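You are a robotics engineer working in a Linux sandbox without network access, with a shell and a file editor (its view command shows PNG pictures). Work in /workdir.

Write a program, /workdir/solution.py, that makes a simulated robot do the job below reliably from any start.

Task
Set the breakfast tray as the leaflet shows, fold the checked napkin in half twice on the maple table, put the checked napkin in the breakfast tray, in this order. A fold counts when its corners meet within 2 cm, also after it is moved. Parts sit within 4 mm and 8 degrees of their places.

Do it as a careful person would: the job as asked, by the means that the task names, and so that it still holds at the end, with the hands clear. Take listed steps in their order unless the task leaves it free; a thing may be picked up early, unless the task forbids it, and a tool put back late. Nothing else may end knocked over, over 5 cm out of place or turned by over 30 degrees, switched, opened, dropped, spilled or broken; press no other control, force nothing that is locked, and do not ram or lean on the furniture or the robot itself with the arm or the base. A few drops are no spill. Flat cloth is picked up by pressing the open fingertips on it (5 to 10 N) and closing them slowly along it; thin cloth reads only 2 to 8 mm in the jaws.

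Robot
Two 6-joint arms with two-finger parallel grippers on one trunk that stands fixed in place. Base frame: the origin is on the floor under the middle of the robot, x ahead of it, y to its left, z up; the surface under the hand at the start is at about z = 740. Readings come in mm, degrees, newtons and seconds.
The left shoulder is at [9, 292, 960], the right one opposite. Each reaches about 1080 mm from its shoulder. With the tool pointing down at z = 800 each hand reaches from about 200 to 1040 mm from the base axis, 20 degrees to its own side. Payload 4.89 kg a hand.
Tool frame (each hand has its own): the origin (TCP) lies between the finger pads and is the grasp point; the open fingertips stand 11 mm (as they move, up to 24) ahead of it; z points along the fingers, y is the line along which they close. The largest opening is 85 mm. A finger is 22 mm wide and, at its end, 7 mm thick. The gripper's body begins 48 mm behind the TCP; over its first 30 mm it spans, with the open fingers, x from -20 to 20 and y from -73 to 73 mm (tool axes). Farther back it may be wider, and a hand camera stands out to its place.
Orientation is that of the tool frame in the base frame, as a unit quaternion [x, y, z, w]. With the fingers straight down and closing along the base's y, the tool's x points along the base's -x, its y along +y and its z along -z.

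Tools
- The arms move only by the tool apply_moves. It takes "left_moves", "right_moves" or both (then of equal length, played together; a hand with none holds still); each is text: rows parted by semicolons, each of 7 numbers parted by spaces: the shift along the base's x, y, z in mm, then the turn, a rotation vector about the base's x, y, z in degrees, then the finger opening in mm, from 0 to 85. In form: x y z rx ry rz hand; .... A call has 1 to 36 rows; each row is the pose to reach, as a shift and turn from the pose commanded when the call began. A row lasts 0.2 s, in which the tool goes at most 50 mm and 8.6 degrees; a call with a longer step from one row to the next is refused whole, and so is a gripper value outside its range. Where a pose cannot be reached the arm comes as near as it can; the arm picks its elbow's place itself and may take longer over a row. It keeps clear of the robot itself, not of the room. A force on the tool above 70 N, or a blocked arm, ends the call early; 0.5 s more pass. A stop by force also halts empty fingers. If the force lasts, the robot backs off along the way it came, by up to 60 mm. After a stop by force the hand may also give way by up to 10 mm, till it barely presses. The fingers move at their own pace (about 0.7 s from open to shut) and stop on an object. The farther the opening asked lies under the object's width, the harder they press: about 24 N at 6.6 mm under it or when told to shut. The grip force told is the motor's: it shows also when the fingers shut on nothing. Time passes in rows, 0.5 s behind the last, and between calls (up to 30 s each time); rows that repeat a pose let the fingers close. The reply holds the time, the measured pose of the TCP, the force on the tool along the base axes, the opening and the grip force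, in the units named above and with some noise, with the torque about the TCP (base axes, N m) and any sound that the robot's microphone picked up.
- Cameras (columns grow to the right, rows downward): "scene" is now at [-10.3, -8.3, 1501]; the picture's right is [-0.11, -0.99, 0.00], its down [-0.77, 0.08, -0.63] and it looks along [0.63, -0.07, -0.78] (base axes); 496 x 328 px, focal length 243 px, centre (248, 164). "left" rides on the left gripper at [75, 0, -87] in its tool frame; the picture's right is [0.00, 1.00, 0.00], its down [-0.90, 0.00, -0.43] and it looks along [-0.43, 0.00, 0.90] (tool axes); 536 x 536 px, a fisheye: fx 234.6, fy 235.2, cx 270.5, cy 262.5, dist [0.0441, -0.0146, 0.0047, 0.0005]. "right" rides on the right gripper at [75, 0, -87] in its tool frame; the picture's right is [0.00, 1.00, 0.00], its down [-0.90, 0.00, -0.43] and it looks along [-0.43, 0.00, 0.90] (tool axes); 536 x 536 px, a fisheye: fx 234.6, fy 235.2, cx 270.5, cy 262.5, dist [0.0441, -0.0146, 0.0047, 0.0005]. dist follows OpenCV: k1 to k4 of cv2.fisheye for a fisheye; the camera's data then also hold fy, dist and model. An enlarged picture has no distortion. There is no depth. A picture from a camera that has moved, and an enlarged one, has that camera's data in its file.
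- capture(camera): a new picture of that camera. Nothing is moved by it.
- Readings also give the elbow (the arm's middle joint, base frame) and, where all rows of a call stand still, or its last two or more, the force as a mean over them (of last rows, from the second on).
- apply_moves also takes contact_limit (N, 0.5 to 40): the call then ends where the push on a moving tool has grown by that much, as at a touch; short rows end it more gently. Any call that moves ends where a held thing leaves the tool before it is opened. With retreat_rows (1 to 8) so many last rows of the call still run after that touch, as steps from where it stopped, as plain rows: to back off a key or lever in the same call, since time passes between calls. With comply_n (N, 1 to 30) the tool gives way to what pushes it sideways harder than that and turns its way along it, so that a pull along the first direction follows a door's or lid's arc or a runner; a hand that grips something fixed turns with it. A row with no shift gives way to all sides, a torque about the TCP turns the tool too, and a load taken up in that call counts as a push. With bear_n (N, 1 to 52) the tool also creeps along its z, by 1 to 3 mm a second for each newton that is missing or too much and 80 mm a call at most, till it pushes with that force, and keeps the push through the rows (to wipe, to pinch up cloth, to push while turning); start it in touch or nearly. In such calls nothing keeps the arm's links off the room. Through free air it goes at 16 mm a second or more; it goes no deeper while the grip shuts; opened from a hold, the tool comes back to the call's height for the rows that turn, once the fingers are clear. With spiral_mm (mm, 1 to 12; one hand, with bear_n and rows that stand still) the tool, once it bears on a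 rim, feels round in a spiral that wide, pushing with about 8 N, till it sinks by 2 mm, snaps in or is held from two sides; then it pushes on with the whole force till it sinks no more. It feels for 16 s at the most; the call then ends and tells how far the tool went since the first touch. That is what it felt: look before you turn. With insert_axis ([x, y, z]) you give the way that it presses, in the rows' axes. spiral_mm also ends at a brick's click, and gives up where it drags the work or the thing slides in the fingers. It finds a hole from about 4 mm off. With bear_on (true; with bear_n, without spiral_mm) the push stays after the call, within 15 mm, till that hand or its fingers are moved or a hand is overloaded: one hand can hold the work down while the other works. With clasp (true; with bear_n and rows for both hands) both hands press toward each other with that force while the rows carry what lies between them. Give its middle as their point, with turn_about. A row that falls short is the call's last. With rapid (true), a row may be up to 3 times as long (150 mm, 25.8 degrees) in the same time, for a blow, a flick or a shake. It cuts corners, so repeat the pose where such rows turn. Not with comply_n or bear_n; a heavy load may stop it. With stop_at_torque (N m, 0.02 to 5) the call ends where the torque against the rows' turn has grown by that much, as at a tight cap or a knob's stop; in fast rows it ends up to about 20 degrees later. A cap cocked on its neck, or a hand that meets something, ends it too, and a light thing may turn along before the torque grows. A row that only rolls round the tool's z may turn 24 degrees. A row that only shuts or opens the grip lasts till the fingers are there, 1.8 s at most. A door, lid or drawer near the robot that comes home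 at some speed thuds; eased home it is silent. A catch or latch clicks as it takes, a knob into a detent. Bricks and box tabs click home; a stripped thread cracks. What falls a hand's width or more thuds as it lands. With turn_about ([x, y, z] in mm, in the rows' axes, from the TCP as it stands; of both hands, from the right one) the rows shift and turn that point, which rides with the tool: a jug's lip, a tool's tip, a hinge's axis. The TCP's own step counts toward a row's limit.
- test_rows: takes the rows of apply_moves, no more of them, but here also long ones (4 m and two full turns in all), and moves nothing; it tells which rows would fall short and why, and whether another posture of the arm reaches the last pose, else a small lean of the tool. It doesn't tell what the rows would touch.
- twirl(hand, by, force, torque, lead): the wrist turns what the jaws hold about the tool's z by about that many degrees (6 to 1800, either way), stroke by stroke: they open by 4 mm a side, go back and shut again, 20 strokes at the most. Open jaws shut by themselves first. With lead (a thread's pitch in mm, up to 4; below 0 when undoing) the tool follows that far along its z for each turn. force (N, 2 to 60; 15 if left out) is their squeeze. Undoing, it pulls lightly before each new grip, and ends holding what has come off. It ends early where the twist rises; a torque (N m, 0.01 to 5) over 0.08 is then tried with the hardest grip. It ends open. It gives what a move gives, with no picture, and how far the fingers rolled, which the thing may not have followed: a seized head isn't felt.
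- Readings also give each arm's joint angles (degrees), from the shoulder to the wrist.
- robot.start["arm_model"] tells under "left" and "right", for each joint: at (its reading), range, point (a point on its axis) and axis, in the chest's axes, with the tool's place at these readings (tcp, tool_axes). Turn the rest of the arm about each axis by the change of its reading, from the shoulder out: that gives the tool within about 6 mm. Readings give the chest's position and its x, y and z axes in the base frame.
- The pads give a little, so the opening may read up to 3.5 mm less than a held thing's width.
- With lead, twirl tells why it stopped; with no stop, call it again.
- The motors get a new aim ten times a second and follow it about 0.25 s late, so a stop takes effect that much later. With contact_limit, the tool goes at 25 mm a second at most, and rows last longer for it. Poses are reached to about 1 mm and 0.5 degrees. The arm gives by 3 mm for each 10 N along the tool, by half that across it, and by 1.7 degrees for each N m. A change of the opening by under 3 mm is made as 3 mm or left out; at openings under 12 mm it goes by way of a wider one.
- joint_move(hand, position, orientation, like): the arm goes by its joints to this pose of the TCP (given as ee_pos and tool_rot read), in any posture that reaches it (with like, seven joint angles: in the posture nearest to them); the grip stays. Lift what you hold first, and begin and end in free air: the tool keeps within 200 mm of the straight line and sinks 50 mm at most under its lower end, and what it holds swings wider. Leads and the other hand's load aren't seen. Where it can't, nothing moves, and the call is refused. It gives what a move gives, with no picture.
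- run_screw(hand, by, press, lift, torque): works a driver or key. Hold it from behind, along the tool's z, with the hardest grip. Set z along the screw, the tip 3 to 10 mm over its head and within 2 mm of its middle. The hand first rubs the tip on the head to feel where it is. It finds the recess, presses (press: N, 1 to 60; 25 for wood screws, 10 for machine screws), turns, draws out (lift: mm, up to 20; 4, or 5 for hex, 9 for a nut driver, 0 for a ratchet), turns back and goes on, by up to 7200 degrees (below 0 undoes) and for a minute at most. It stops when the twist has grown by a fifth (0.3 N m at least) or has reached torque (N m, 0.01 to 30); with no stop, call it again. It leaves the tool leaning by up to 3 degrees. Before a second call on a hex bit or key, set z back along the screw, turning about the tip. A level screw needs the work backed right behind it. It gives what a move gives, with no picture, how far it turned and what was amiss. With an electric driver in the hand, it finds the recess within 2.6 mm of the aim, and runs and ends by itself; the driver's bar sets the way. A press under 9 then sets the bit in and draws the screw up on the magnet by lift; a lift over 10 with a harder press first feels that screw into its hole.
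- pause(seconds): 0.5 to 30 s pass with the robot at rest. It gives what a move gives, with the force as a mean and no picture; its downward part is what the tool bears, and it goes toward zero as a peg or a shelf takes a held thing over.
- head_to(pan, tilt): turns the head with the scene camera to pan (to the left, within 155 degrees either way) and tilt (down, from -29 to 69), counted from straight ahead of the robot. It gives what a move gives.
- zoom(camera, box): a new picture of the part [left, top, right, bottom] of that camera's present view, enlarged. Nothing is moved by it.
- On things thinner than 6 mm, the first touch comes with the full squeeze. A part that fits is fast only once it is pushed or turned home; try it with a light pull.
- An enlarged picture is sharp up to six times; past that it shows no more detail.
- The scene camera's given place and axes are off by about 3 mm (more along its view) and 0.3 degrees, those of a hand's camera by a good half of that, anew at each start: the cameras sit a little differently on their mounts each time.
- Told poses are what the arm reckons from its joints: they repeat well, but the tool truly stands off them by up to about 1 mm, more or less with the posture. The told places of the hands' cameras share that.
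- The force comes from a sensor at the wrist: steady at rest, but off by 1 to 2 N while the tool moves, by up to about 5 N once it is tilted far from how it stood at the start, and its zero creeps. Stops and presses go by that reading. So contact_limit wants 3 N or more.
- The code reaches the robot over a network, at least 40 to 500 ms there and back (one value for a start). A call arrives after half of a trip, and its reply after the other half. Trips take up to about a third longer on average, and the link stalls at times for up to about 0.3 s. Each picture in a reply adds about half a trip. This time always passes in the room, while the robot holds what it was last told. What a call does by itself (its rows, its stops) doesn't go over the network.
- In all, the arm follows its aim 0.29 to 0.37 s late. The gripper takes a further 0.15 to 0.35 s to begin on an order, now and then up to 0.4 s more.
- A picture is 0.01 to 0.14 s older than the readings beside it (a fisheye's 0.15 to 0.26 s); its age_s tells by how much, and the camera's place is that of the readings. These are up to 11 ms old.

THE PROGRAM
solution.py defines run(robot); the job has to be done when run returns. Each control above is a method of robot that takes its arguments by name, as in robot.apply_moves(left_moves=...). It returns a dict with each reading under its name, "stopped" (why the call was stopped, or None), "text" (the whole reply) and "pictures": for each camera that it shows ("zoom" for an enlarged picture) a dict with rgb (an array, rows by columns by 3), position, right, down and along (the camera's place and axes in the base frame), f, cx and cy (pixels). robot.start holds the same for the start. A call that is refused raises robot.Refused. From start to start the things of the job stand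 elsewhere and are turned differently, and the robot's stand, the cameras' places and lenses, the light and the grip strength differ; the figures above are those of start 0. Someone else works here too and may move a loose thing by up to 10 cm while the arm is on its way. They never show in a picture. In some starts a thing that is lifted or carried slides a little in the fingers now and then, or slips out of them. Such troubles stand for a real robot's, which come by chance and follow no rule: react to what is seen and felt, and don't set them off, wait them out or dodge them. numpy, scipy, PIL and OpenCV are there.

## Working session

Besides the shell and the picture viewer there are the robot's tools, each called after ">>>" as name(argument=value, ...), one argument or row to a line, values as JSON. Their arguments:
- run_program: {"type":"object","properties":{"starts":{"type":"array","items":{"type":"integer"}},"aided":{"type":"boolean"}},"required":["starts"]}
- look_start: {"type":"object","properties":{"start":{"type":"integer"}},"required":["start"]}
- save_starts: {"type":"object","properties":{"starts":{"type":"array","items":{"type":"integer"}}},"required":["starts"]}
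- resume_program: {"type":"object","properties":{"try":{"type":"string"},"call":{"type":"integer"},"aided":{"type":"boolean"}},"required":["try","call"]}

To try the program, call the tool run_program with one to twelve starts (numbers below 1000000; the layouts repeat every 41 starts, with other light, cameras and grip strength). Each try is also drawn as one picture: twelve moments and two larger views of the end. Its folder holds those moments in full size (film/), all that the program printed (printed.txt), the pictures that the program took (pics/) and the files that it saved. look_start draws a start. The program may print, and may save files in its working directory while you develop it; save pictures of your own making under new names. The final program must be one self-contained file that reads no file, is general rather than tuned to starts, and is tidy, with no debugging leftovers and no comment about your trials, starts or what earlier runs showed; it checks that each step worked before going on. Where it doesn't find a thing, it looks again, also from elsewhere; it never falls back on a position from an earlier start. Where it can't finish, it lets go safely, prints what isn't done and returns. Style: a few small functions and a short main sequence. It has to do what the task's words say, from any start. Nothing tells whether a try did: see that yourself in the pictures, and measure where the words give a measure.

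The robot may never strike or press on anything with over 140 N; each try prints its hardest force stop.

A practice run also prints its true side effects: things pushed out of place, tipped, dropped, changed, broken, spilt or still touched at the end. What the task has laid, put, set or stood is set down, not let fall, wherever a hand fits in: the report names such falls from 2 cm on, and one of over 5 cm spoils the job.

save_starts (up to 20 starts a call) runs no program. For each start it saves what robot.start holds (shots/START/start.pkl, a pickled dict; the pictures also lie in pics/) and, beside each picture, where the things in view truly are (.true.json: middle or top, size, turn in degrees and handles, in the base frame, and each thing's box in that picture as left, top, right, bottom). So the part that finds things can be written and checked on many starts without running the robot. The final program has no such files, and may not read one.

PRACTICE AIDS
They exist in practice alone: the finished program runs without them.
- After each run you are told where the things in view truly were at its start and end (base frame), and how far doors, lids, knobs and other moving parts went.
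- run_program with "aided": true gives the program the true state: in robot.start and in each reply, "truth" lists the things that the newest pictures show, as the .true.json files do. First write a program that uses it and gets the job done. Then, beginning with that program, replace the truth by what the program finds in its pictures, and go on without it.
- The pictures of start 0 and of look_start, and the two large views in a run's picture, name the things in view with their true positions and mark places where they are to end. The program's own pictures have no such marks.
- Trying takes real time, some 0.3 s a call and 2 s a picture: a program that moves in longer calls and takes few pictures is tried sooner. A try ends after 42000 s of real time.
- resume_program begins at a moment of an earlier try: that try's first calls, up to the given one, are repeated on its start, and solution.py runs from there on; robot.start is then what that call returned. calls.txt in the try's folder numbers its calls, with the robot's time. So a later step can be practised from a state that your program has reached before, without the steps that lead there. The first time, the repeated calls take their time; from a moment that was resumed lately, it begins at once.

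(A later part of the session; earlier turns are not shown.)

```bash
cd /workdir; cat src/a_base.py src/b2_set.py
```

```text
"""Set the breakfast tray, fold the checked napkin twice and lay it in the tray."""
from dataclasses import dataclass

import cv2
import numpy as np
from scipy import ndimage
from scipy.optimize import least_squares
from scipy.spatial.transform import Rotation

HANDS = ('left', 'right')
SIGN = {'left': 1, 'right': -1}
KEEP = np.nan
TABLE = 740.0           # height of the table top
TOUCH = TABLE + 24.5    # height of the TCP when nearly shut fingertips rest on the table
ARM_BASE = {'left': np.array([60.0, 420.0]), 'right': np.array([60.0, -420.0])}
PARK = {'left': (400, 480), 'right': (400, -600)}
HIGH = 1065.0           # height of a parked hand


class Trouble(Exception):
    """A step cannot be finished."""


# ---------------------------------------------------------------- plane geometry

def unit(v):
    return np.asarray(v, float) / np.linalg.norm(v)


def perp(v):
    return np.array([-v[1], v[0]])


def heading(degrees):
    return np.array([np.cos(np.radians(degrees)), np.sin(np.radians(degrees))])


def bearing(v):
    return float(np.degrees(np.arctan2(v[1], v[0])))


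def wrap(value, period):
    return (value + period / 2) % period - period / 2


def dist(a, b):
    return float(np.linalg.norm(np.subtract(a, b)))


# ---------------------------------------------------------------- arms and cameras

def pose(xy=(KEEP, KEEP), z=KEEP, yaw=KEEP, tilt=KEEP, lean=KEEP, grip=KEEP):
    """A hand's way point; what is left out stays as it is.

    The fingers point down and close across the heading `yaw`. `tilt` swings them toward that
    heading, `lean` swings them to its left. The camera sits on the side opposite the heading.
    """
    return np.array([xy[0], xy[1], z, yaw, tilt, lean, grip], float)


def attitude(p):
    return Rotation.from_euler('ZXY', [p[3], p[5], 180 - p[4]], degrees=True)


def aim(point, back, yaw, tilt, grip=KEEP, lean=0.0):
    """The way point from which the fingers point at a place, `back` mm away."""
    way = pose(point[:2], point[2], yaw, tilt, lean, grip)
    way[:3] -= attitude(way).apply([0, 0, back])
    return way


def finger_length(opening):
    """How far the fingertips stand ahead of the TCP."""
    return float(np.interp(opening, (0, 41, 60, 72, 85), (TOUCH - TABLE, 23.5, 20.5, 16.7, 11)))


def easy_yaw(hand, xy, yaw):
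    """Of the two headings that close the fingers along the same line, the one that suits the arm."""
    outward = bearing(xy - ARM_BASE[hand])
    return outward + wrap(yaw - outward, 180)


def project(picture, points):
    d = np.asarray(points, float) - picture['position']
    x, y, z = d @ picture['right'], d @ picture['down'], d @ picture['along']
    if picture.get('model') == 'fisheye':
        radius = np.hypot(x, y) + 1e-9
        angle = np.arctan2(radius, z)
        scale = angle * np.polyval([*picture['dist'][::-1], 1], angle ** 2) / radius
    else:
        scale = 1 / np.maximum(z, 1e-3)
    return np.stack([picture['cx'] + picture['f'] * x * scale,
                     picture['cy'] + picture.get('fy', picture['f']) * y * scale], -1)


class Rig:
    """The robot, driven by absolute way points."""

    def __init__(self, robot):
        self.robot, self.reply = robot, robot.start
        self.yaw = {hand: 0.0 for hand in HANDS}
        self.grip = {hand: min(85.0, self.width(hand)) for hand in HANDS}
        self.cameras = dict(robot.start['pictures'])
        self.mounted = {hand: (self.position(hand), self.rotation(hand)) for hand in HANDS}
        self.offset = {camera: np.zeros(3) for camera in (*HANDS, 'scene')}

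    def position(self, hand):
        return np.array(self.reply[hand + '_ee_pos'], float)

    def rotation(self, hand):
        return Rotation.from_quat(self.reply[hand + '_tool_rot'])

    def width(self, hand):
        return self.reply[hand + '_gripper_width']

    def pose(self, hand):
        upright = self.rotation(hand) * Rotation.from_euler('Y', -180, degrees=True)
        yaw, lean, tilt = upright.as_euler('ZXY', degrees=True)
        yaw = self.yaw[hand] + wrap(yaw - self.yaw[hand], 360)
        return np.array([*self.position(hand), yaw, -tilt, lean, self.grip[hand]])

    def move(self, step=40, left=None, right=None, **options):
        """Take one hand or both through way points; tells why the move stopped early, if it did."""
        ways = {hand: np.atleast_2d(way) for hand, way in zip(HANDS, (left, right)) if way is not None}
        rapid = options.get('rapid')
        paths = {hand: [self.pose(hand)] for hand in ways}
        for k in range(max(map(len, ways.values()))):
            legs = {hand: np.nan_to_num((way[k] if k < len(way) else pose()) - paths[hand][-1])
                    for hand, way in ways.items()}
            count = max(max(np.linalg.norm(leg[:3]) / step, np.abs(leg[3:6]).sum() / (20 if rapid else 8))
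                        for leg in legs.values())
            count = max(1, int(np.ceil(count)))
            for hand, leg in legs.items():
                start = paths[hand][-1]
                paths[hand] += [start + leg * (i + 1) / count for i in range(count)]
                if rapid:
                    paths[hand].append(start + leg)
        for first in range(1, len(next(iter(paths.values()))), 36):
            stopped = self.send({hand: path[first:first + 36] for hand, path in paths.items()}, options)
            if stopped:
                return stopped
        return None

    def travel(self, **ways):
        """A quick move through free air."""
        return self.move(step=100, rapid=True, **ways)

    def insist(self, step=40, **ways):
        """A move that goes on to its last way point when it is cut short, as by a slip."""
        if self.move(step, **ways):
            self.move(step, **{hand: np.atleast_2d(way)[-1] for hand, way in ways.items()})

    def rows(self, paths):
        rows = {}
        for hand, path in paths.items():
            origin, back, turn, table = self.position(hand), self.rotation(hand).inv(), np.zeros(3), []
            for way in path:
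                short = (attitude(way) * back).as_rotvec(degrees=True)
                turn = min(short, short * (1 - 360 / max(np.linalg.norm(short), 1)), key=lambda v: dist(v, turn))
                table.append((*(way[:3] - origin), *turn, np.clip(np.nan_to_num(way[6], nan=self.grip[hand]), 0, 85)))
            rows[hand + '_moves'] = '; '.join(' '.join(f'{v:.2f}' for v in row) for row in table)
        return rows

    def reaches(self, **paths):
        return 'fall short' not in self.robot.test_rows(**self.rows(paths))['text']

    def send(self, paths, options):
        self.reply = self.robot.apply_moves(**self.rows(paths), **options)
        for hand, path in paths.items():
            self.yaw[hand], self.grip[hand] = path[-1][3], path[-1][6]
        return self.reply['stopped']

    def capture(self, camera):
        self.cameras[camera] = self.robot.capture(camera=camera)['pictures'][camera]
        if camera in HANDS:
            self.mounted[camera] = self.position(camera), self.rotation(camera)
        return self.cameras[camera]

    def camera(self, name):
        """A camera's data at its present place."""
        data = dict(self.cameras[name])
        if name in HANDS:
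            origin, rotation = self.mounted[name]
            turn = self.rotation(name) * rotation.inv()
            data.update({axis: turn.apply(np.array(data[axis])) for axis in ('right', 'down', 'along')})
            data['position'] = self.position(name) + turn.apply(data['position'] - origin)
        return data

    def zoom(self, camera, xy, half, z=TABLE):
        """An enlarged picture of a level square."""
        data = self.camera(camera)
        seen = project(data, [(xy[0] + a, xy[1] + b, z) for a in (-half, half) for b in (-half, half)])
        size = np.array(data['rgb'].shape[1::-1])
        low = np.clip(seen.min(0), 0, size - 24)
        high = np.clip(seen.max(0), low + 24, size)
        picture = dict(self.robot.zoom(camera=camera, box=[int(v) for v in (*low, *high)])['pictures']['zoom'])
        offset = self.offset[camera]
        picture['position'] = picture['position'] + (self.rotation(camera).apply(offset) if camera in HANDS else offset)
        return picture

    def tiles(self, camera, xy, half, z=TABLE):
        """The same in four quarters, for more detail."""
        steps = (-half / 2, half / 2)
        return [self.zoom(camera, (xy[0] + a, xy[1] + b), half / 2 + 12, z) for a in steps for b in steps]


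# ---------------------------------------------------------------- top views

def blur(image, sigma):
    return cv2.GaussianBlur(np.asarray(image, np.float32), (0, 0), sigma)


def morph(mask, operation, radius):
    disc = cv2.getStructuringElement(cv2.MORPH_ELLIPSE, (2 * int(radius) + 1,) * 2)
    return cv2.morphologyEx(mask.astype(np.uint8), operation, disc) > 0


def away(mask):
    return cv2.distanceTransform((~mask).astype(np.uint8), cv2.DIST_L2, 5)


def largest(mask, weight=None):
    labels, count = ndimage.label(mask)
    if not count:
        return mask
    return labels == 1 + np.argmax(ndimage.sum(mask if weight is None else weight, labels, range(1, count + 1)))


class Top:
    """Pictures laid on a level plane; rows run along x, columns along y.

    `light`, `red` and `yellow` are logarithms of the brightness and of two colour ratios, less
    their values on the bare table, so they depend neither on exposure nor on colour cast.
    """

    def __init__(self, pictures, centre, half, z=TABLE + 2, scale=1.0):
        self.z, self.scale, self.origin = z, scale, np.asarray(centre[:2], float) - half
        self.eye = np.asarray(pictures[0]['position'])
        steps = np.arange(int(2 * half / scale)) * scale
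        grid = np.broadcast_arrays(self.origin[0] + steps[:, None], self.origin[1] + steps[None, :], float(z))
        total = weight = 0
        for picture in pictures:
            u, v = np.moveaxis(project(picture, np.stack(grid, -1)) - 0.5, -1, 0).astype(np.float32)
            rows, columns = picture['rgb'].shape[:2]
            share = np.clip(np.minimum(np.minimum(u, columns - 1 - u), np.minimum(v, rows - 1 - v)), 0, 40)
            total = total + share[..., None] * cv2.remap(np.ascontiguousarray(picture['rgb']), u, v, cv2.INTER_LINEAR)
            weight = weight + share
        self.seen = weight > 0
        self.rgb = total / np.maximum(weight, 1e-6)[..., None]
        level = np.clip(blur(self.rgb, 1) / 255, 0.02, 0.985)
        r, g, b = np.moveaxis(np.log(level) - 0.18 * np.log(1 - level ** 4), -1, 0)
        rough = blur(np.abs(blur(g - b, 2) - blur(g - b, 8)), 6)
        plain = self.seen & (rough < 0.035) & (g - b > 0.15)
        plain = plain if plain.any() else np.ones_like(plain)
        bare = plain & (r > np.percentile(r[plain], 80) - 0.25)
        self.light, self.red, self.yellow = (c - np.median(c[bare]) for c in (r, r - g, g - b))

    def world(self, cells):
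        return self.origin + np.asarray(cells, float) * self.scale

    def at(self, image, xy):
        cells = (np.asarray(xy) - self.origin) / self.scale
        flat = cells.reshape(-1, 2).T
        return ndimage.map_coordinates(np.asarray(image, np.float32), flat, order=1).reshape(cells.shape[:-1])


# ---------------------------------------------------------------- setting the tray

MIDDLE = np.array([740.0, -150.0])      # about the middle of the table
PATCHES = [(x, y) for x in (530, 930) for y in (-580, -180, 220)]
LOOK = 150.0                # distance from which the hand looks at a part or a hole
RIM = FLOOR + CUP.height    # height of an egg cup's rim
SQUEEZE = 5.5               # the fingers are told to close this much beyond a part's width


def park(rig):
    rig.travel(**{hand: [pose(z=max(HIGH, rig.position(hand)[2])), pose(PARK[hand], HIGH, 0, 0, 0)] for hand in HANDS})


def survey(rig, pan=-10):
    """Enlarged pictures of the whole table, with the hands out of the way."""
    park(rig)
    rig.robot.head_to(pan=pan, tilt=50)
    rig.capture('scene')
    return [rig.zoom('scene', xy, 215) for xy in PATCHES]


def find_bench(rig):
    """The table's front edge and the two trays, and the pictures that show them."""
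    for pan in (-10, -25, 5):
        pictures = survey(rig, pan)
        top = Top(pictures, MIDDLE, 700, TABLE + 10, 3.0)
        tray, side = see_tray(top), see_side_tray(top)
        if tray and side:
            return Bench(see_front(Top(pictures, MIDDLE, 700, TABLE, 3.0)), tray, side), pictures
    raise Trouble('the two trays are not to be seen')


def find_tray_again(rig, bench):
    for pan in (-10, -25):
        tray = see_tray(Top(survey(rig, pan), MIDDLE, 700, TABLE + 10, 3.0), bench.tray)
        if tray:
            bench.tray = tray
            return
    raise Trouble('the breakfast tray is not to be seen')


def outward(xy):
    return bearing(xy[:2] - ARM_BASE['right'])


def stretch(xy):
    """How far the right arm has to reach for a place."""
    return dist(xy[:2], ARM_BASE['right'])


def inward(way, distance=120):
    """A way point drawn toward the right arm's base, clear of the leaflet and of the end of its reach."""
    return np.r_[way[:2] - distance * heading(outward(way)), way[2:]]


def glance(rig, point, half=70):
    rig.robot.pause(seconds=0.5)
    return rig.zoom('right', point, half, point[2])


def calibrate(rig, bench):
    """See one hole from two sides. That tells how the cameras sit on their mounts and where the tray truly is."""
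    for _ in range(3):
        k = min(range(4), key=lambda k: stretch(bench.tray.hole(k)))
        hole, seen, turns = np.array([*bench.tray.hole(k), BLOCK]), [], []
        for turn in (60, -60):
            rig.travel(right=inward(aim(hole, LOOK, outward(hole) + turn, 0, 70), max(0.0, stretch(hole) - 860)))
            seen.append(see_hole(glance(rig, hole), k, hole[:2], 30))
            turns.append(rig.rotation('right').as_matrix()[:2, :2])
        if all(xy is not None for xy in seen) and dist(*seen) < 11:
            rig.offset['right'][:2] = np.linalg.solve(turns[0] - turns[1], seen[1] - seen[0])
            rig.offset['scene'][:2] = seen[0] + turns[0] @ rig.offset['right'][:2] - hole[:2]
            bench.tray.centre += rig.offset['scene'][:2]
            return
        find_tray_again(rig, bench)
    raise Trouble('the holes of the breakfast tray are not to be seen')


def find_part(rig, bench, kind, count, barren):
    """The foot of the nearest of `count` loose parts of a kind, away from the `barren` places.

    It is looked for on the side tray first, then all over the table.
    """
    elsewhere = [bench.front + (x, y) for y in (0, -250, 250, -500, 500) for x in (370, 130, 610)]
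    for k, xy in enumerate([bench.side.centre] * 2 + elsewhere):
        if k == 1:
            park(rig)
        feet = see_parts(rig.zoom('scene', xy, 160, FLOOR + 30), kind, np.array([*xy, FLOOR]), 190, 0.8)
        feet = [foot[:2] for foot in feet if foot[0] > bench.front[0] + 20 and all(dist(foot[:2], p) > 35 for p in barren)]
        if feet:
            xy = min(feet[:count], key=stretch)
            return np.array([*xy, bench.ground(xy)])
    raise Trouble(f'no loose {kind.name} is to be seen')


def grips(rig, kind):
    return rig.grip['right'] < kind.width - 3.5 < rig.width('right') < kind.width + 3


def pick_up(rig, kind, foot, yaw, tilt):
    waist = foot + (0, 0, kind.waist)
    rig.move(step=45, right=aim(waist, kind.ahead + 42, yaw, tilt))
    if not rig.move(contact_limit=6, right=aim(waist, kind.ahead, yaw, tilt)):
        rig.move(right=pose(grip=kind.width - SQUEEZE))
    return grips(rig, kind)


def backed(rig, distance):
    """The right hand's way point that far back along its fingers."""
    way = rig.pose('right')
    way[:3] -= attitude(way).apply([0, 0, distance])
    return way


def withdraw(rig, opening):
    rig.move(right=pose(grip=opening))
    rig.move(right=backed(rig, LOOK - 15))


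def carry(rig, point, yaw, tilt):
    """Lift the held part and take it to where the hand looks at a place."""
    lift, hover = np.array([0, 0, 25, 0, 0, 0, 0]), aim(point, LOOK, yaw, tilt)
    first = [rig.pose('right') + lift, backed(rig, 90) + lift] if rig.position('right')[2] < 860 else []
    rig.insist(step=45, right=[*first, inward(hover), hover])


def lower(rig, kind, foot, yaw, tilt):
    """Lower the held part to a place, feeling for the hole where it lands on the rim; tells whether it is down."""
    def above(height):
        return aim(foot + (0, 0, kind.waist + height), kind.ahead, yaw, tilt)

    rig.insist(step=45, right=[above(60), above(30)])
    rig.move(contact_limit=4, right=above(-12))
    if kind is not EGG and rig.position('right')[2] > above(4)[2]:
        rig.move(right=[pose(), pose()], bear_n=8, spiral_mm=6, insert_axis=[0, 0, -1])
    return rig.position('right')[2] < above(16 if kind is EGG else 9)[2]


def see_seat(rig, bench, kind, k, yaw, tilt):
    """Carry the held part over its hole; tells where its foot is to go, if the hole, or the cup in it, is seen."""
    point = np.array([*bench.tray.hole(k), RIM if kind is EGG else BLOCK])
    carry(rig, point, yaw, tilt)
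    picture = glance(rig, point)
    if kind is EGG:
        return next((cup + (0, 0, EGG_SEAT) for cup in see_parts(picture, CUP, np.r_[point[:2], FLOOR], 18)), None)
    xy = see_hole(picture, k, point[:2], 18)
    return None if xy is None else np.array([*xy, FLOOR])


def look_at_egg(rig, centre):
    pictures = []
    for turn in (-10, 70):
        rig.travel(right=[pose(z=max(rig.position('right')[2], 885)), aim(centre, 85, outward(centre) + turn, 30, 85)])
        pictures.append(glance(rig, centre, 45))
    rig.move(right=pose(z=910))
    return see_egg(pictures, centre, RIM)


def turn_egg(rig, centre, slant):
    """Grip an egg just above its cup's rim and take back all but a little of its slant."""
    angle, out = np.linalg.norm(slant) - 3, outward(centre)
    yaw = out + 30 + wrap(bearing(slant) - out - 30, 180)
    swings = np.outer(np.array([0, angle]) - min(angle / 2, 5), unit(slant))
    swings += heading(out) * max(0.0, (stretch(centre) - 912) / 4.4 - (swings @ heading(out)).min())
    before, after = swings @ np.transpose([heading(yaw), heading(yaw + 90)])
    depth = max(1.5, centre[2] - RIM - 0.8 - np.radians(np.abs(before)) @ (11, 24))

    def around(swing, height, grip=KEEP):
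        return aim(centre + (0, 0, height), finger_length(EGG.width) - depth, yaw, swing[0], grip, swing[1])

    rig.travel(right=inward(around(before, 85, EGG.width + 9), 20))
    rig.move(step=35, right=around(before, 25))
    rig.move(contact_limit=4, right=around(before, 0))
    rig.move(right=pose(grip=EGG.width - SQUEEZE))
    if grips(rig, EGG):
        rig.move(right=[around(before, 1.5 + angle / 5), around(after, 1.5 + angle / 5)])
        rig.move(step=3, contact_limit=3, right=around(after, 0))
    rig.move(right=pose(grip=EGG.width + 9))
    rig.move(right=[backed(rig, 35), inward(backed(rig, 70), 20)])


def sits(rig, kind, foot):
    """Whether a part is seen at its place. An egg rolls against its cup's wall, and is turned till it is upright."""
    waist = foot + (0, 0, kind.waist)
    if kind is not EGG:
        return bool(see_parts(glance(rig, waist), kind, foot, 5))
    for _ in range(6):
        seen = look_at_egg(rig, waist)
        if seen is None or np.linalg.norm(seen[1]) < 6:
            return seen is not None
        turn_egg(rig, np.r_[seen[0][:2], waist[2]], seen[1])
    raise Trouble('an egg does not stay upright in its cup')


def put_in(rig, bench, kind, k, tilt):
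    """Lower the held part into hole `k`, or into the cup there; tells where its foot is, if it went in."""
    for again in (False, True):
        if again:
            find_tray_again(rig, bench)
        row = easy_yaw('right', bench.tray.hole(k), bench.tray.yaw)
        yaw = float(np.clip(outward(bench.tray.hole(k)), row - 45, row + 45))
        seat = see_seat(rig, bench, kind, k, yaw, tilt)
        if not grips(rig, kind):
            break
        if seat is not None:
            return seat if lower(rig, kind, seat, yaw, tilt) else None
    return None


def set_part(rig, bench, kind, k, count):
    """Put one of `count` loose parts of a kind in its place and see that it sits there."""
    barren = [bench.tray.hole(i) for i in range(4)]
    for skew in (0, 0, 0, 35, -35, 70, 0):
        guess = find_part(rig, bench, kind, count, barren)
        tilt = float(np.clip((max(stretch(guess), stretch(bench.tray.hole(k)) + 10) - 875) / 4.6, 0, 33))
        yaw = outward(guess) + skew * (1 - tilt / 40)
        rig.travel(right=aim(guess + (0, 0, kind.waist), LOOK, yaw, tilt, kind.width + 24))
        feet = see_parts(glance(rig, guess + (0, 0, kind.waist)), kind, guess, 32)
        if not feet:
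            barren.append(guess[:2])
        seat = put_in(rig, bench, kind, k, tilt) if feet and pick_up(rig, kind, feet[0], yaw, tilt) else None
        if seat is None and grips(rig, kind):
            carry(rig, feet[0] + (0, 0, kind.waist), yaw, tilt)
            lower(rig, kind, feet[0], yaw, tilt)
        withdraw(rig, kind.width + 10)
        if seat is not None and sits(rig, kind, seat):
            bench.tray.centre += (seat[:2] - bench.tray.hole(k)) / 2
            return rig.travel(right=inward(rig.pose('right')))
        park(rig)
    raise Trouble(f'a {kind.name} is not in its place')


def set_tray(rig, bench):
    """As on the leaflet: a cup in each wide hole, an egg in each cup, then the salt, and the pepper at the end."""
    calibrate(rig, bench)
    far, near = sorted((0, 1), key=lambda k: -stretch(bench.tray.hole(k)))
    for kind, k, count in ((CUP, far, 2), (CUP, near, 1), (EGG, far, 2), (EGG, near, 1), (SALT, 2, 1), (PEPPER, 3, 1)):
        set_part(rig, bench, kind, k, count)
```

```bash
cd /workdir; cat src/b_tray.py
```

```text
# ---------------------------------------------------------------- seeing the table, the trays and the parts

FLOOR = TABLE + 4.5     # floor of either tray
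BLOCK = TABLE + 17      # top of the block with the holes
HOLES = ((-88.3, 21), (-22.5, 21), (37.9, 16), (93.4, 16))    # place along the row, radius
ROW = 120.9             # distance of the row from the tray's middle
EGG_RADII = (21.1, 24.7, 31.3)      # across, to the blunt end, to the point
EGG_SEAT = 25.0         # height of an egg's foot above that of its cup


@dataclass
class Tray:
    centre: np.ndarray
    yaw: float
    size: tuple = (250, 330)

    def at(self, along, across):
        return self.centre + along * heading(self.yaw) + across * heading(self.yaw + 90)

    @property
    def middle(self):
        """The middle of the free floor beside the block."""
        return self.at(0, -39)

    def hole(self, k):
        return self.at(HOLES[k][0], ROW)

    def depth(self, xy):
        """How far a place lies inside the outline; below 0 outside."""
        offset = np.asarray(xy) - self.centre
        return np.minimum(self.size[0] / 2 - np.abs(offset @ heading(self.yaw)),
                          self.size[1] / 2 - np.abs(offset @ heading(self.yaw + 90)))


@dataclass
class Bench:
    front: np.ndarray   # middle of the table's front edge
    tray: Tray
    side: Tray

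    @property
    def lane(self):
        """The place on the front edge behind which the napkin is folded."""
        return np.array([self.front[0], max(self.front[1] + 45, -60)])

    def ground(self, xy):
        return FLOOR if max(self.tray.depth(xy), self.side.depth(xy)) > 0 else TABLE

    def free(self, xy, closing):
        """Whether both fingertips of a pinch come down on the table or on a tray's floor, clear of the rest."""
        tips = xy + np.outer((-24, 24), closing)
        depths = [tray.depth(tips) for tray in (self.tray, self.side)]
        return (tips[:, 0].min() > self.front[0] + 5 and all(d.max() < -16 or d.min() > 26 for d in depths)
                and min(dist(xy, self.tray.hole(k)) for k in range(4)) > 100)


@dataclass
class Kind:
    """A round part. It is gripped `waist` above its foot, `ahead` in front of the TCP."""
    name: str
    profile: tuple      # heights and radii of what shows
    width: float
    waist: float
    ahead: float
    clear: float        # least score of a sighting

    @property
    def height(self):
        return self.profile[-1][0]


CUP = Kind('egg cup', ((0, 19.5), (21, 19.5), (22, 22), (43.5, 24.5)), 49, 43, 0, 0.4)
EGG = Kind('egg', ((18, 20), (24, 21), (34, 20), (42, 17.3), (49, 12.8), (54, 6.3), (55.5, 1)), 41, 24.2, 15, 0.17)
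SALT = Kind('salt shaker', ((0, 14.5), (56.5, 14.5)), 30, 44, 0, 0.06)
PEPPER = Kind('pepper shaker', SALT.profile, 30, 44, 0, 0.06)


def cells(top, radius):
    steps = np.arange(-int(radius / top.scale), int(radius / top.scale) + 1) * top.scale
    return np.dstack(np.meshgrid(steps, steps, indexing='ij'))


def contrast(image, depth, band):
    """How much higher an image is just inside a shape than just outside; `depth` is 0 on its outline."""
    weight = depth * np.exp(-(depth / band) ** 2 / 2)
    weight /= np.where(weight > 0, weight[weight > 0].sum(), -weight[weight < 0].sum())
    return cv2.filter2D(np.asarray(image, np.float32), -1, weight.astype(np.float32))


def peaks(top, score, centre, radius, least):
    """The places near a centre where a score has a high point above `least`, the highest first."""
    high = np.argwhere((score == ndimage.maximum_filter(score, int(25 / top.scale))) & (score > least) & top.seen)
    found = []
    for cell in sorted(high, key=lambda cell: -score[tuple(cell)]):
        if dist(top.world(cell), centre[:2]) < radius:
            patch = cv2.getRectSubPix(np.asarray(score, np.float32), (5, 5), tuple(map(float, cell[::-1])))
            patch = cv2.resize(patch, (25, 25), interpolation=cv2.INTER_CUBIC)
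            found.append(top.world(cell + (np.array(np.unravel_index(patch.argmax(), patch.shape)) - 12) / 5))
    return found


def see_rectangle(top, image, size, least):
    """The tray of a size inside whose outline an image is higher than outside."""
    grid = cells(top, np.hypot(*size) / 2 + 30)

    def fit(yaw):
        score = contrast(image * top.seen, Tray(0, yaw, size).depth(grid) + 6, 8)
        return score.max(), yaw, np.unravel_index(score.argmax(), score.shape)

    rough = max(map(fit, range(0, 180, 4)))[1]
    score, yaw, cell = max(map(fit, np.arange(rough - 3, rough + 3.1, 0.5)))
    return Tray(top.world(cell), yaw, size) if score > least else None


def hole_score(top, k, band):
    return contrast(-top.light, HOLES[k][1] - np.linalg.norm(cells(top, 35), axis=-1), band)


def see_tray(top, known=None):
    """The breakfast tray: darker and redder than the table. Its holes tell which way round it is."""
    brown = np.clip(np.minimum(top.red * 14, -top.light * 3), 0, 1) * (top.yellow > -0.15)
    tray = see_rectangle(top, brown, (250, 330), 0.25)
    if tray is None or known:
        return tray and Tray(tray.centre, known.yaw + wrap(tray.yaw - known.yaw, 180))
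    scores, shifts = [hole_score(top, k, 3) for k in range(4)], cells(top, 21).reshape(-1, 2)

    def fit(yaw):
        score = np.min([top.at(scores[k], Tray(tray.centre + shifts, yaw).hole(k)) for k in range(4)], 0)
        return score.max(), yaw, score.argmax()

    _, yaw, k = max(fit(tray.yaw + half + turn) for half in (0, -180) for turn in range(-3, 4))
    return Tray(tray.centre + shifts[k], yaw)


def see_side_tray(top):
    grey = (top.yellow < -0.25) & (np.abs(top.red + 0.25) < 0.15) & (top.light < -0.2)
    return see_rectangle(top, grey, (280, 330), 0.35)


def see_front(top):
    """The middle of the table's front edge; the wood that is seen begins with the front face below it."""
    wood = (top.seen & (np.abs(top.red) < 0.2) & (np.abs(top.yellow) < 0.2) & (top.light > -0.8))
    wood = largest(morph(wood, cv2.MORPH_OPEN, 15 / top.scale))
    columns = wood.sum(0) * top.scale > 150
    front = np.median(wood.argmax(0)[columns])
    rows = wood[int(front + 200 / top.scale):int(front + 750 / top.scale)]
    return top.world((front - 0.5, np.median(rows.argmax(1)))) + (10, 648)


def silhouette(top, profile, foot):
    heights = np.linspace(profile[0][0], profile[-1][0], 20)
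    sizes = (top.eye[2] - top.z) / (top.eye[2] - foot[2] - heights)
    grid = cells(top, 75)
    return np.max([radius * size - np.linalg.norm(grid - (foot[:2] - top.eye[:2]) * (size - 1), axis=-1)
                   for radius, size in zip(np.interp(heights, *np.transpose(profile)), sizes)], 0)


def dot_rings(top):
    """Responds to the six holes in a shaker's cap."""
    level = np.log(blur(top.rgb[..., 1], 0.4 / top.scale) + 8)
    disc = cv2.getStructuringElement(cv2.MORPH_ELLIPSE, (2 * int(2.5 / top.scale) + 1,) * 2)
    dots = blur(cv2.morphologyEx(level, cv2.MORPH_BLACKHAT, disc), 0.5 / top.scale)

    def ring(first):
        shifts = (5.5 / top.scale * heading(a) for a in range(first, first + 360, 60))
        return [cv2.warpAffine(dots, np.array([[1, 0, b], [0, 1, a]]), dots.shape[::-1]) for a, b in shifts]

    return np.max([np.min(ring(a), 0) - np.mean(ring(a + 30), 0) for a in range(0, 60, 10)], 0)


def is_white(picture, xy, foot):
    """Tells the salt from the pepper by the side that faces the camera."""
    facing = bearing(picture['position'][:2] - xy)
    side = [(*(xy + 15 * heading(facing + a)), foot + z) for a in (-25, 0, 25) for z in (18, 25, 32)]
    cap = [(*(xy + 10 * heading(a)), foot + SALT.height) for a in range(0, 360, 45)]
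    levels = [ndimage.map_coordinates(picture['rgb'][..., 2], project(picture, p).T[::-1], order=0) for p in (side, cap)]
    return np.median(levels[0]) > 0.7 * np.median(levels[1])


def see_parts(picture, kind, foot, radius, scale=0.5):
    """The feet of the upright parts of a kind within `radius` of `foot`."""
    shaker = kind in (SALT, PEPPER)
    top = Top([picture], foot, radius + 55, foot[2] + (kind.height if shaker else kind.waist), scale)
    if shaker:
        score = dot_rings(top)
    else:
        tint = -top.red - top.yellow if kind is CUP else top.red
        score = contrast(tint, silhouette(top, kind.profile, foot), 3 * scale)
    score = np.where(morph(top.seen, cv2.MORPH_ERODE, 30 / scale), score, 0)
    return [np.array([*xy, foot[2]]) for xy in peaks(top, score, foot, radius, kind.clear)
            if not shaker or is_white(picture, xy, foot[2]) == (kind is SALT)]


def see_hole(picture, k, xy, radius):
    top = Top([picture], xy, radius + 32, BLOCK, 0.4)
    return next(iter(peaks(top, hole_score(top, k, 0.8), xy, radius, 0.25)), None)


def egg_outline(eye, centre, slant):
    """Points of an egg's outline as a camera sees it, and the outward directions there."""
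    view, axis = unit(centre - eye), unit([*np.tan(np.radians(slant)), 1])
    side, turn = unit(np.cross(view, (0, 0, 1))), np.linspace(0, 2 * np.pi, 90, endpoint=False)[:, None]
    normal = np.cos(turn) * side + np.sin(turn) * np.cross(side, view) - view * 23 / dist(centre, eye)
    across, rise = EGG_RADII[0], normal @ axis
    length = np.where(rise > 0, EGG_RADII[2], EGG_RADII[1])
    point = across ** 2 * normal + ((length ** 2 - across ** 2) * rise)[:, None] * axis
    return centre + point / np.sqrt((point * normal).sum(1))[:, None], normal


def first_edges(picture, points, normals, reach):
    """For lines that start inside a plain shape: how far from their points the shape ends, and whether it does."""
    level = np.log(blur(picture['rgb'], 1.2) + 8)
    tint = 2 * level - 1.65 * level.mean(2, keepdims=True)
    steps = np.arange(-reach - 0.5, reach + 0.6, 0.125)
    cells = project(picture, points[:, None] + steps[:, None] * normals[:, None]) - 0.5
    lines = cv2.remap(tint, *np.moveaxis(cells, -1, 0).astype(np.float32), cv2.INTER_LINEAR)
    slope = np.linalg.norm(lines[:, 8:] - lines[:, :-8], axis=2)
    edge = (slope == ndimage.maximum_filter1d(slope, 9)) & (slope > 0.06)
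    return steps[edge.argmax(1) + 4], edge.any(1)


def see_egg(pictures, guess, rim):
    """An egg's centre, and its slant from the upright in degrees along x and y, from its outline above a rim."""
    def outlines(state):
        return [egg_outline(picture['position'], centre, state[:2])
                for picture, centre in zip(pictures, state[2:].reshape(-1, 3))]

    def misfit(state):
        gaps = [((points - edges) * normals).sum(1)[valid] for (points, normals), (edges, valid) in zip(outlines(state), seen)]
        return np.concatenate([*gaps, 0.002 * state[:2], 0.03 * (state[2:] - start[2:])])

    state = start = np.r_[0, 0, np.tile(guess, len(pictures))]
    for reach, play in ((8, 2), (6, 1), (4, 0.4), (2, 0.15), (1, 0.08)):
        seen = []
        for picture, (points, normals) in zip(pictures, outlines(state)):
            offsets, found = first_edges(picture, points, normals, reach)
            seen.append((points + offsets[:, None] * normals, found & (points[:, 2] > rim + 1)))
        state = least_squares(misfit, state, loss='cauchy', f_scale=play).x
    if np.sum(np.abs(misfit(state)[:-len(state)]) < 0.2) < 25 * len(pictures):
        return None
    return state[2:].reshape(-1, 3).mean(0), state[:2]
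```

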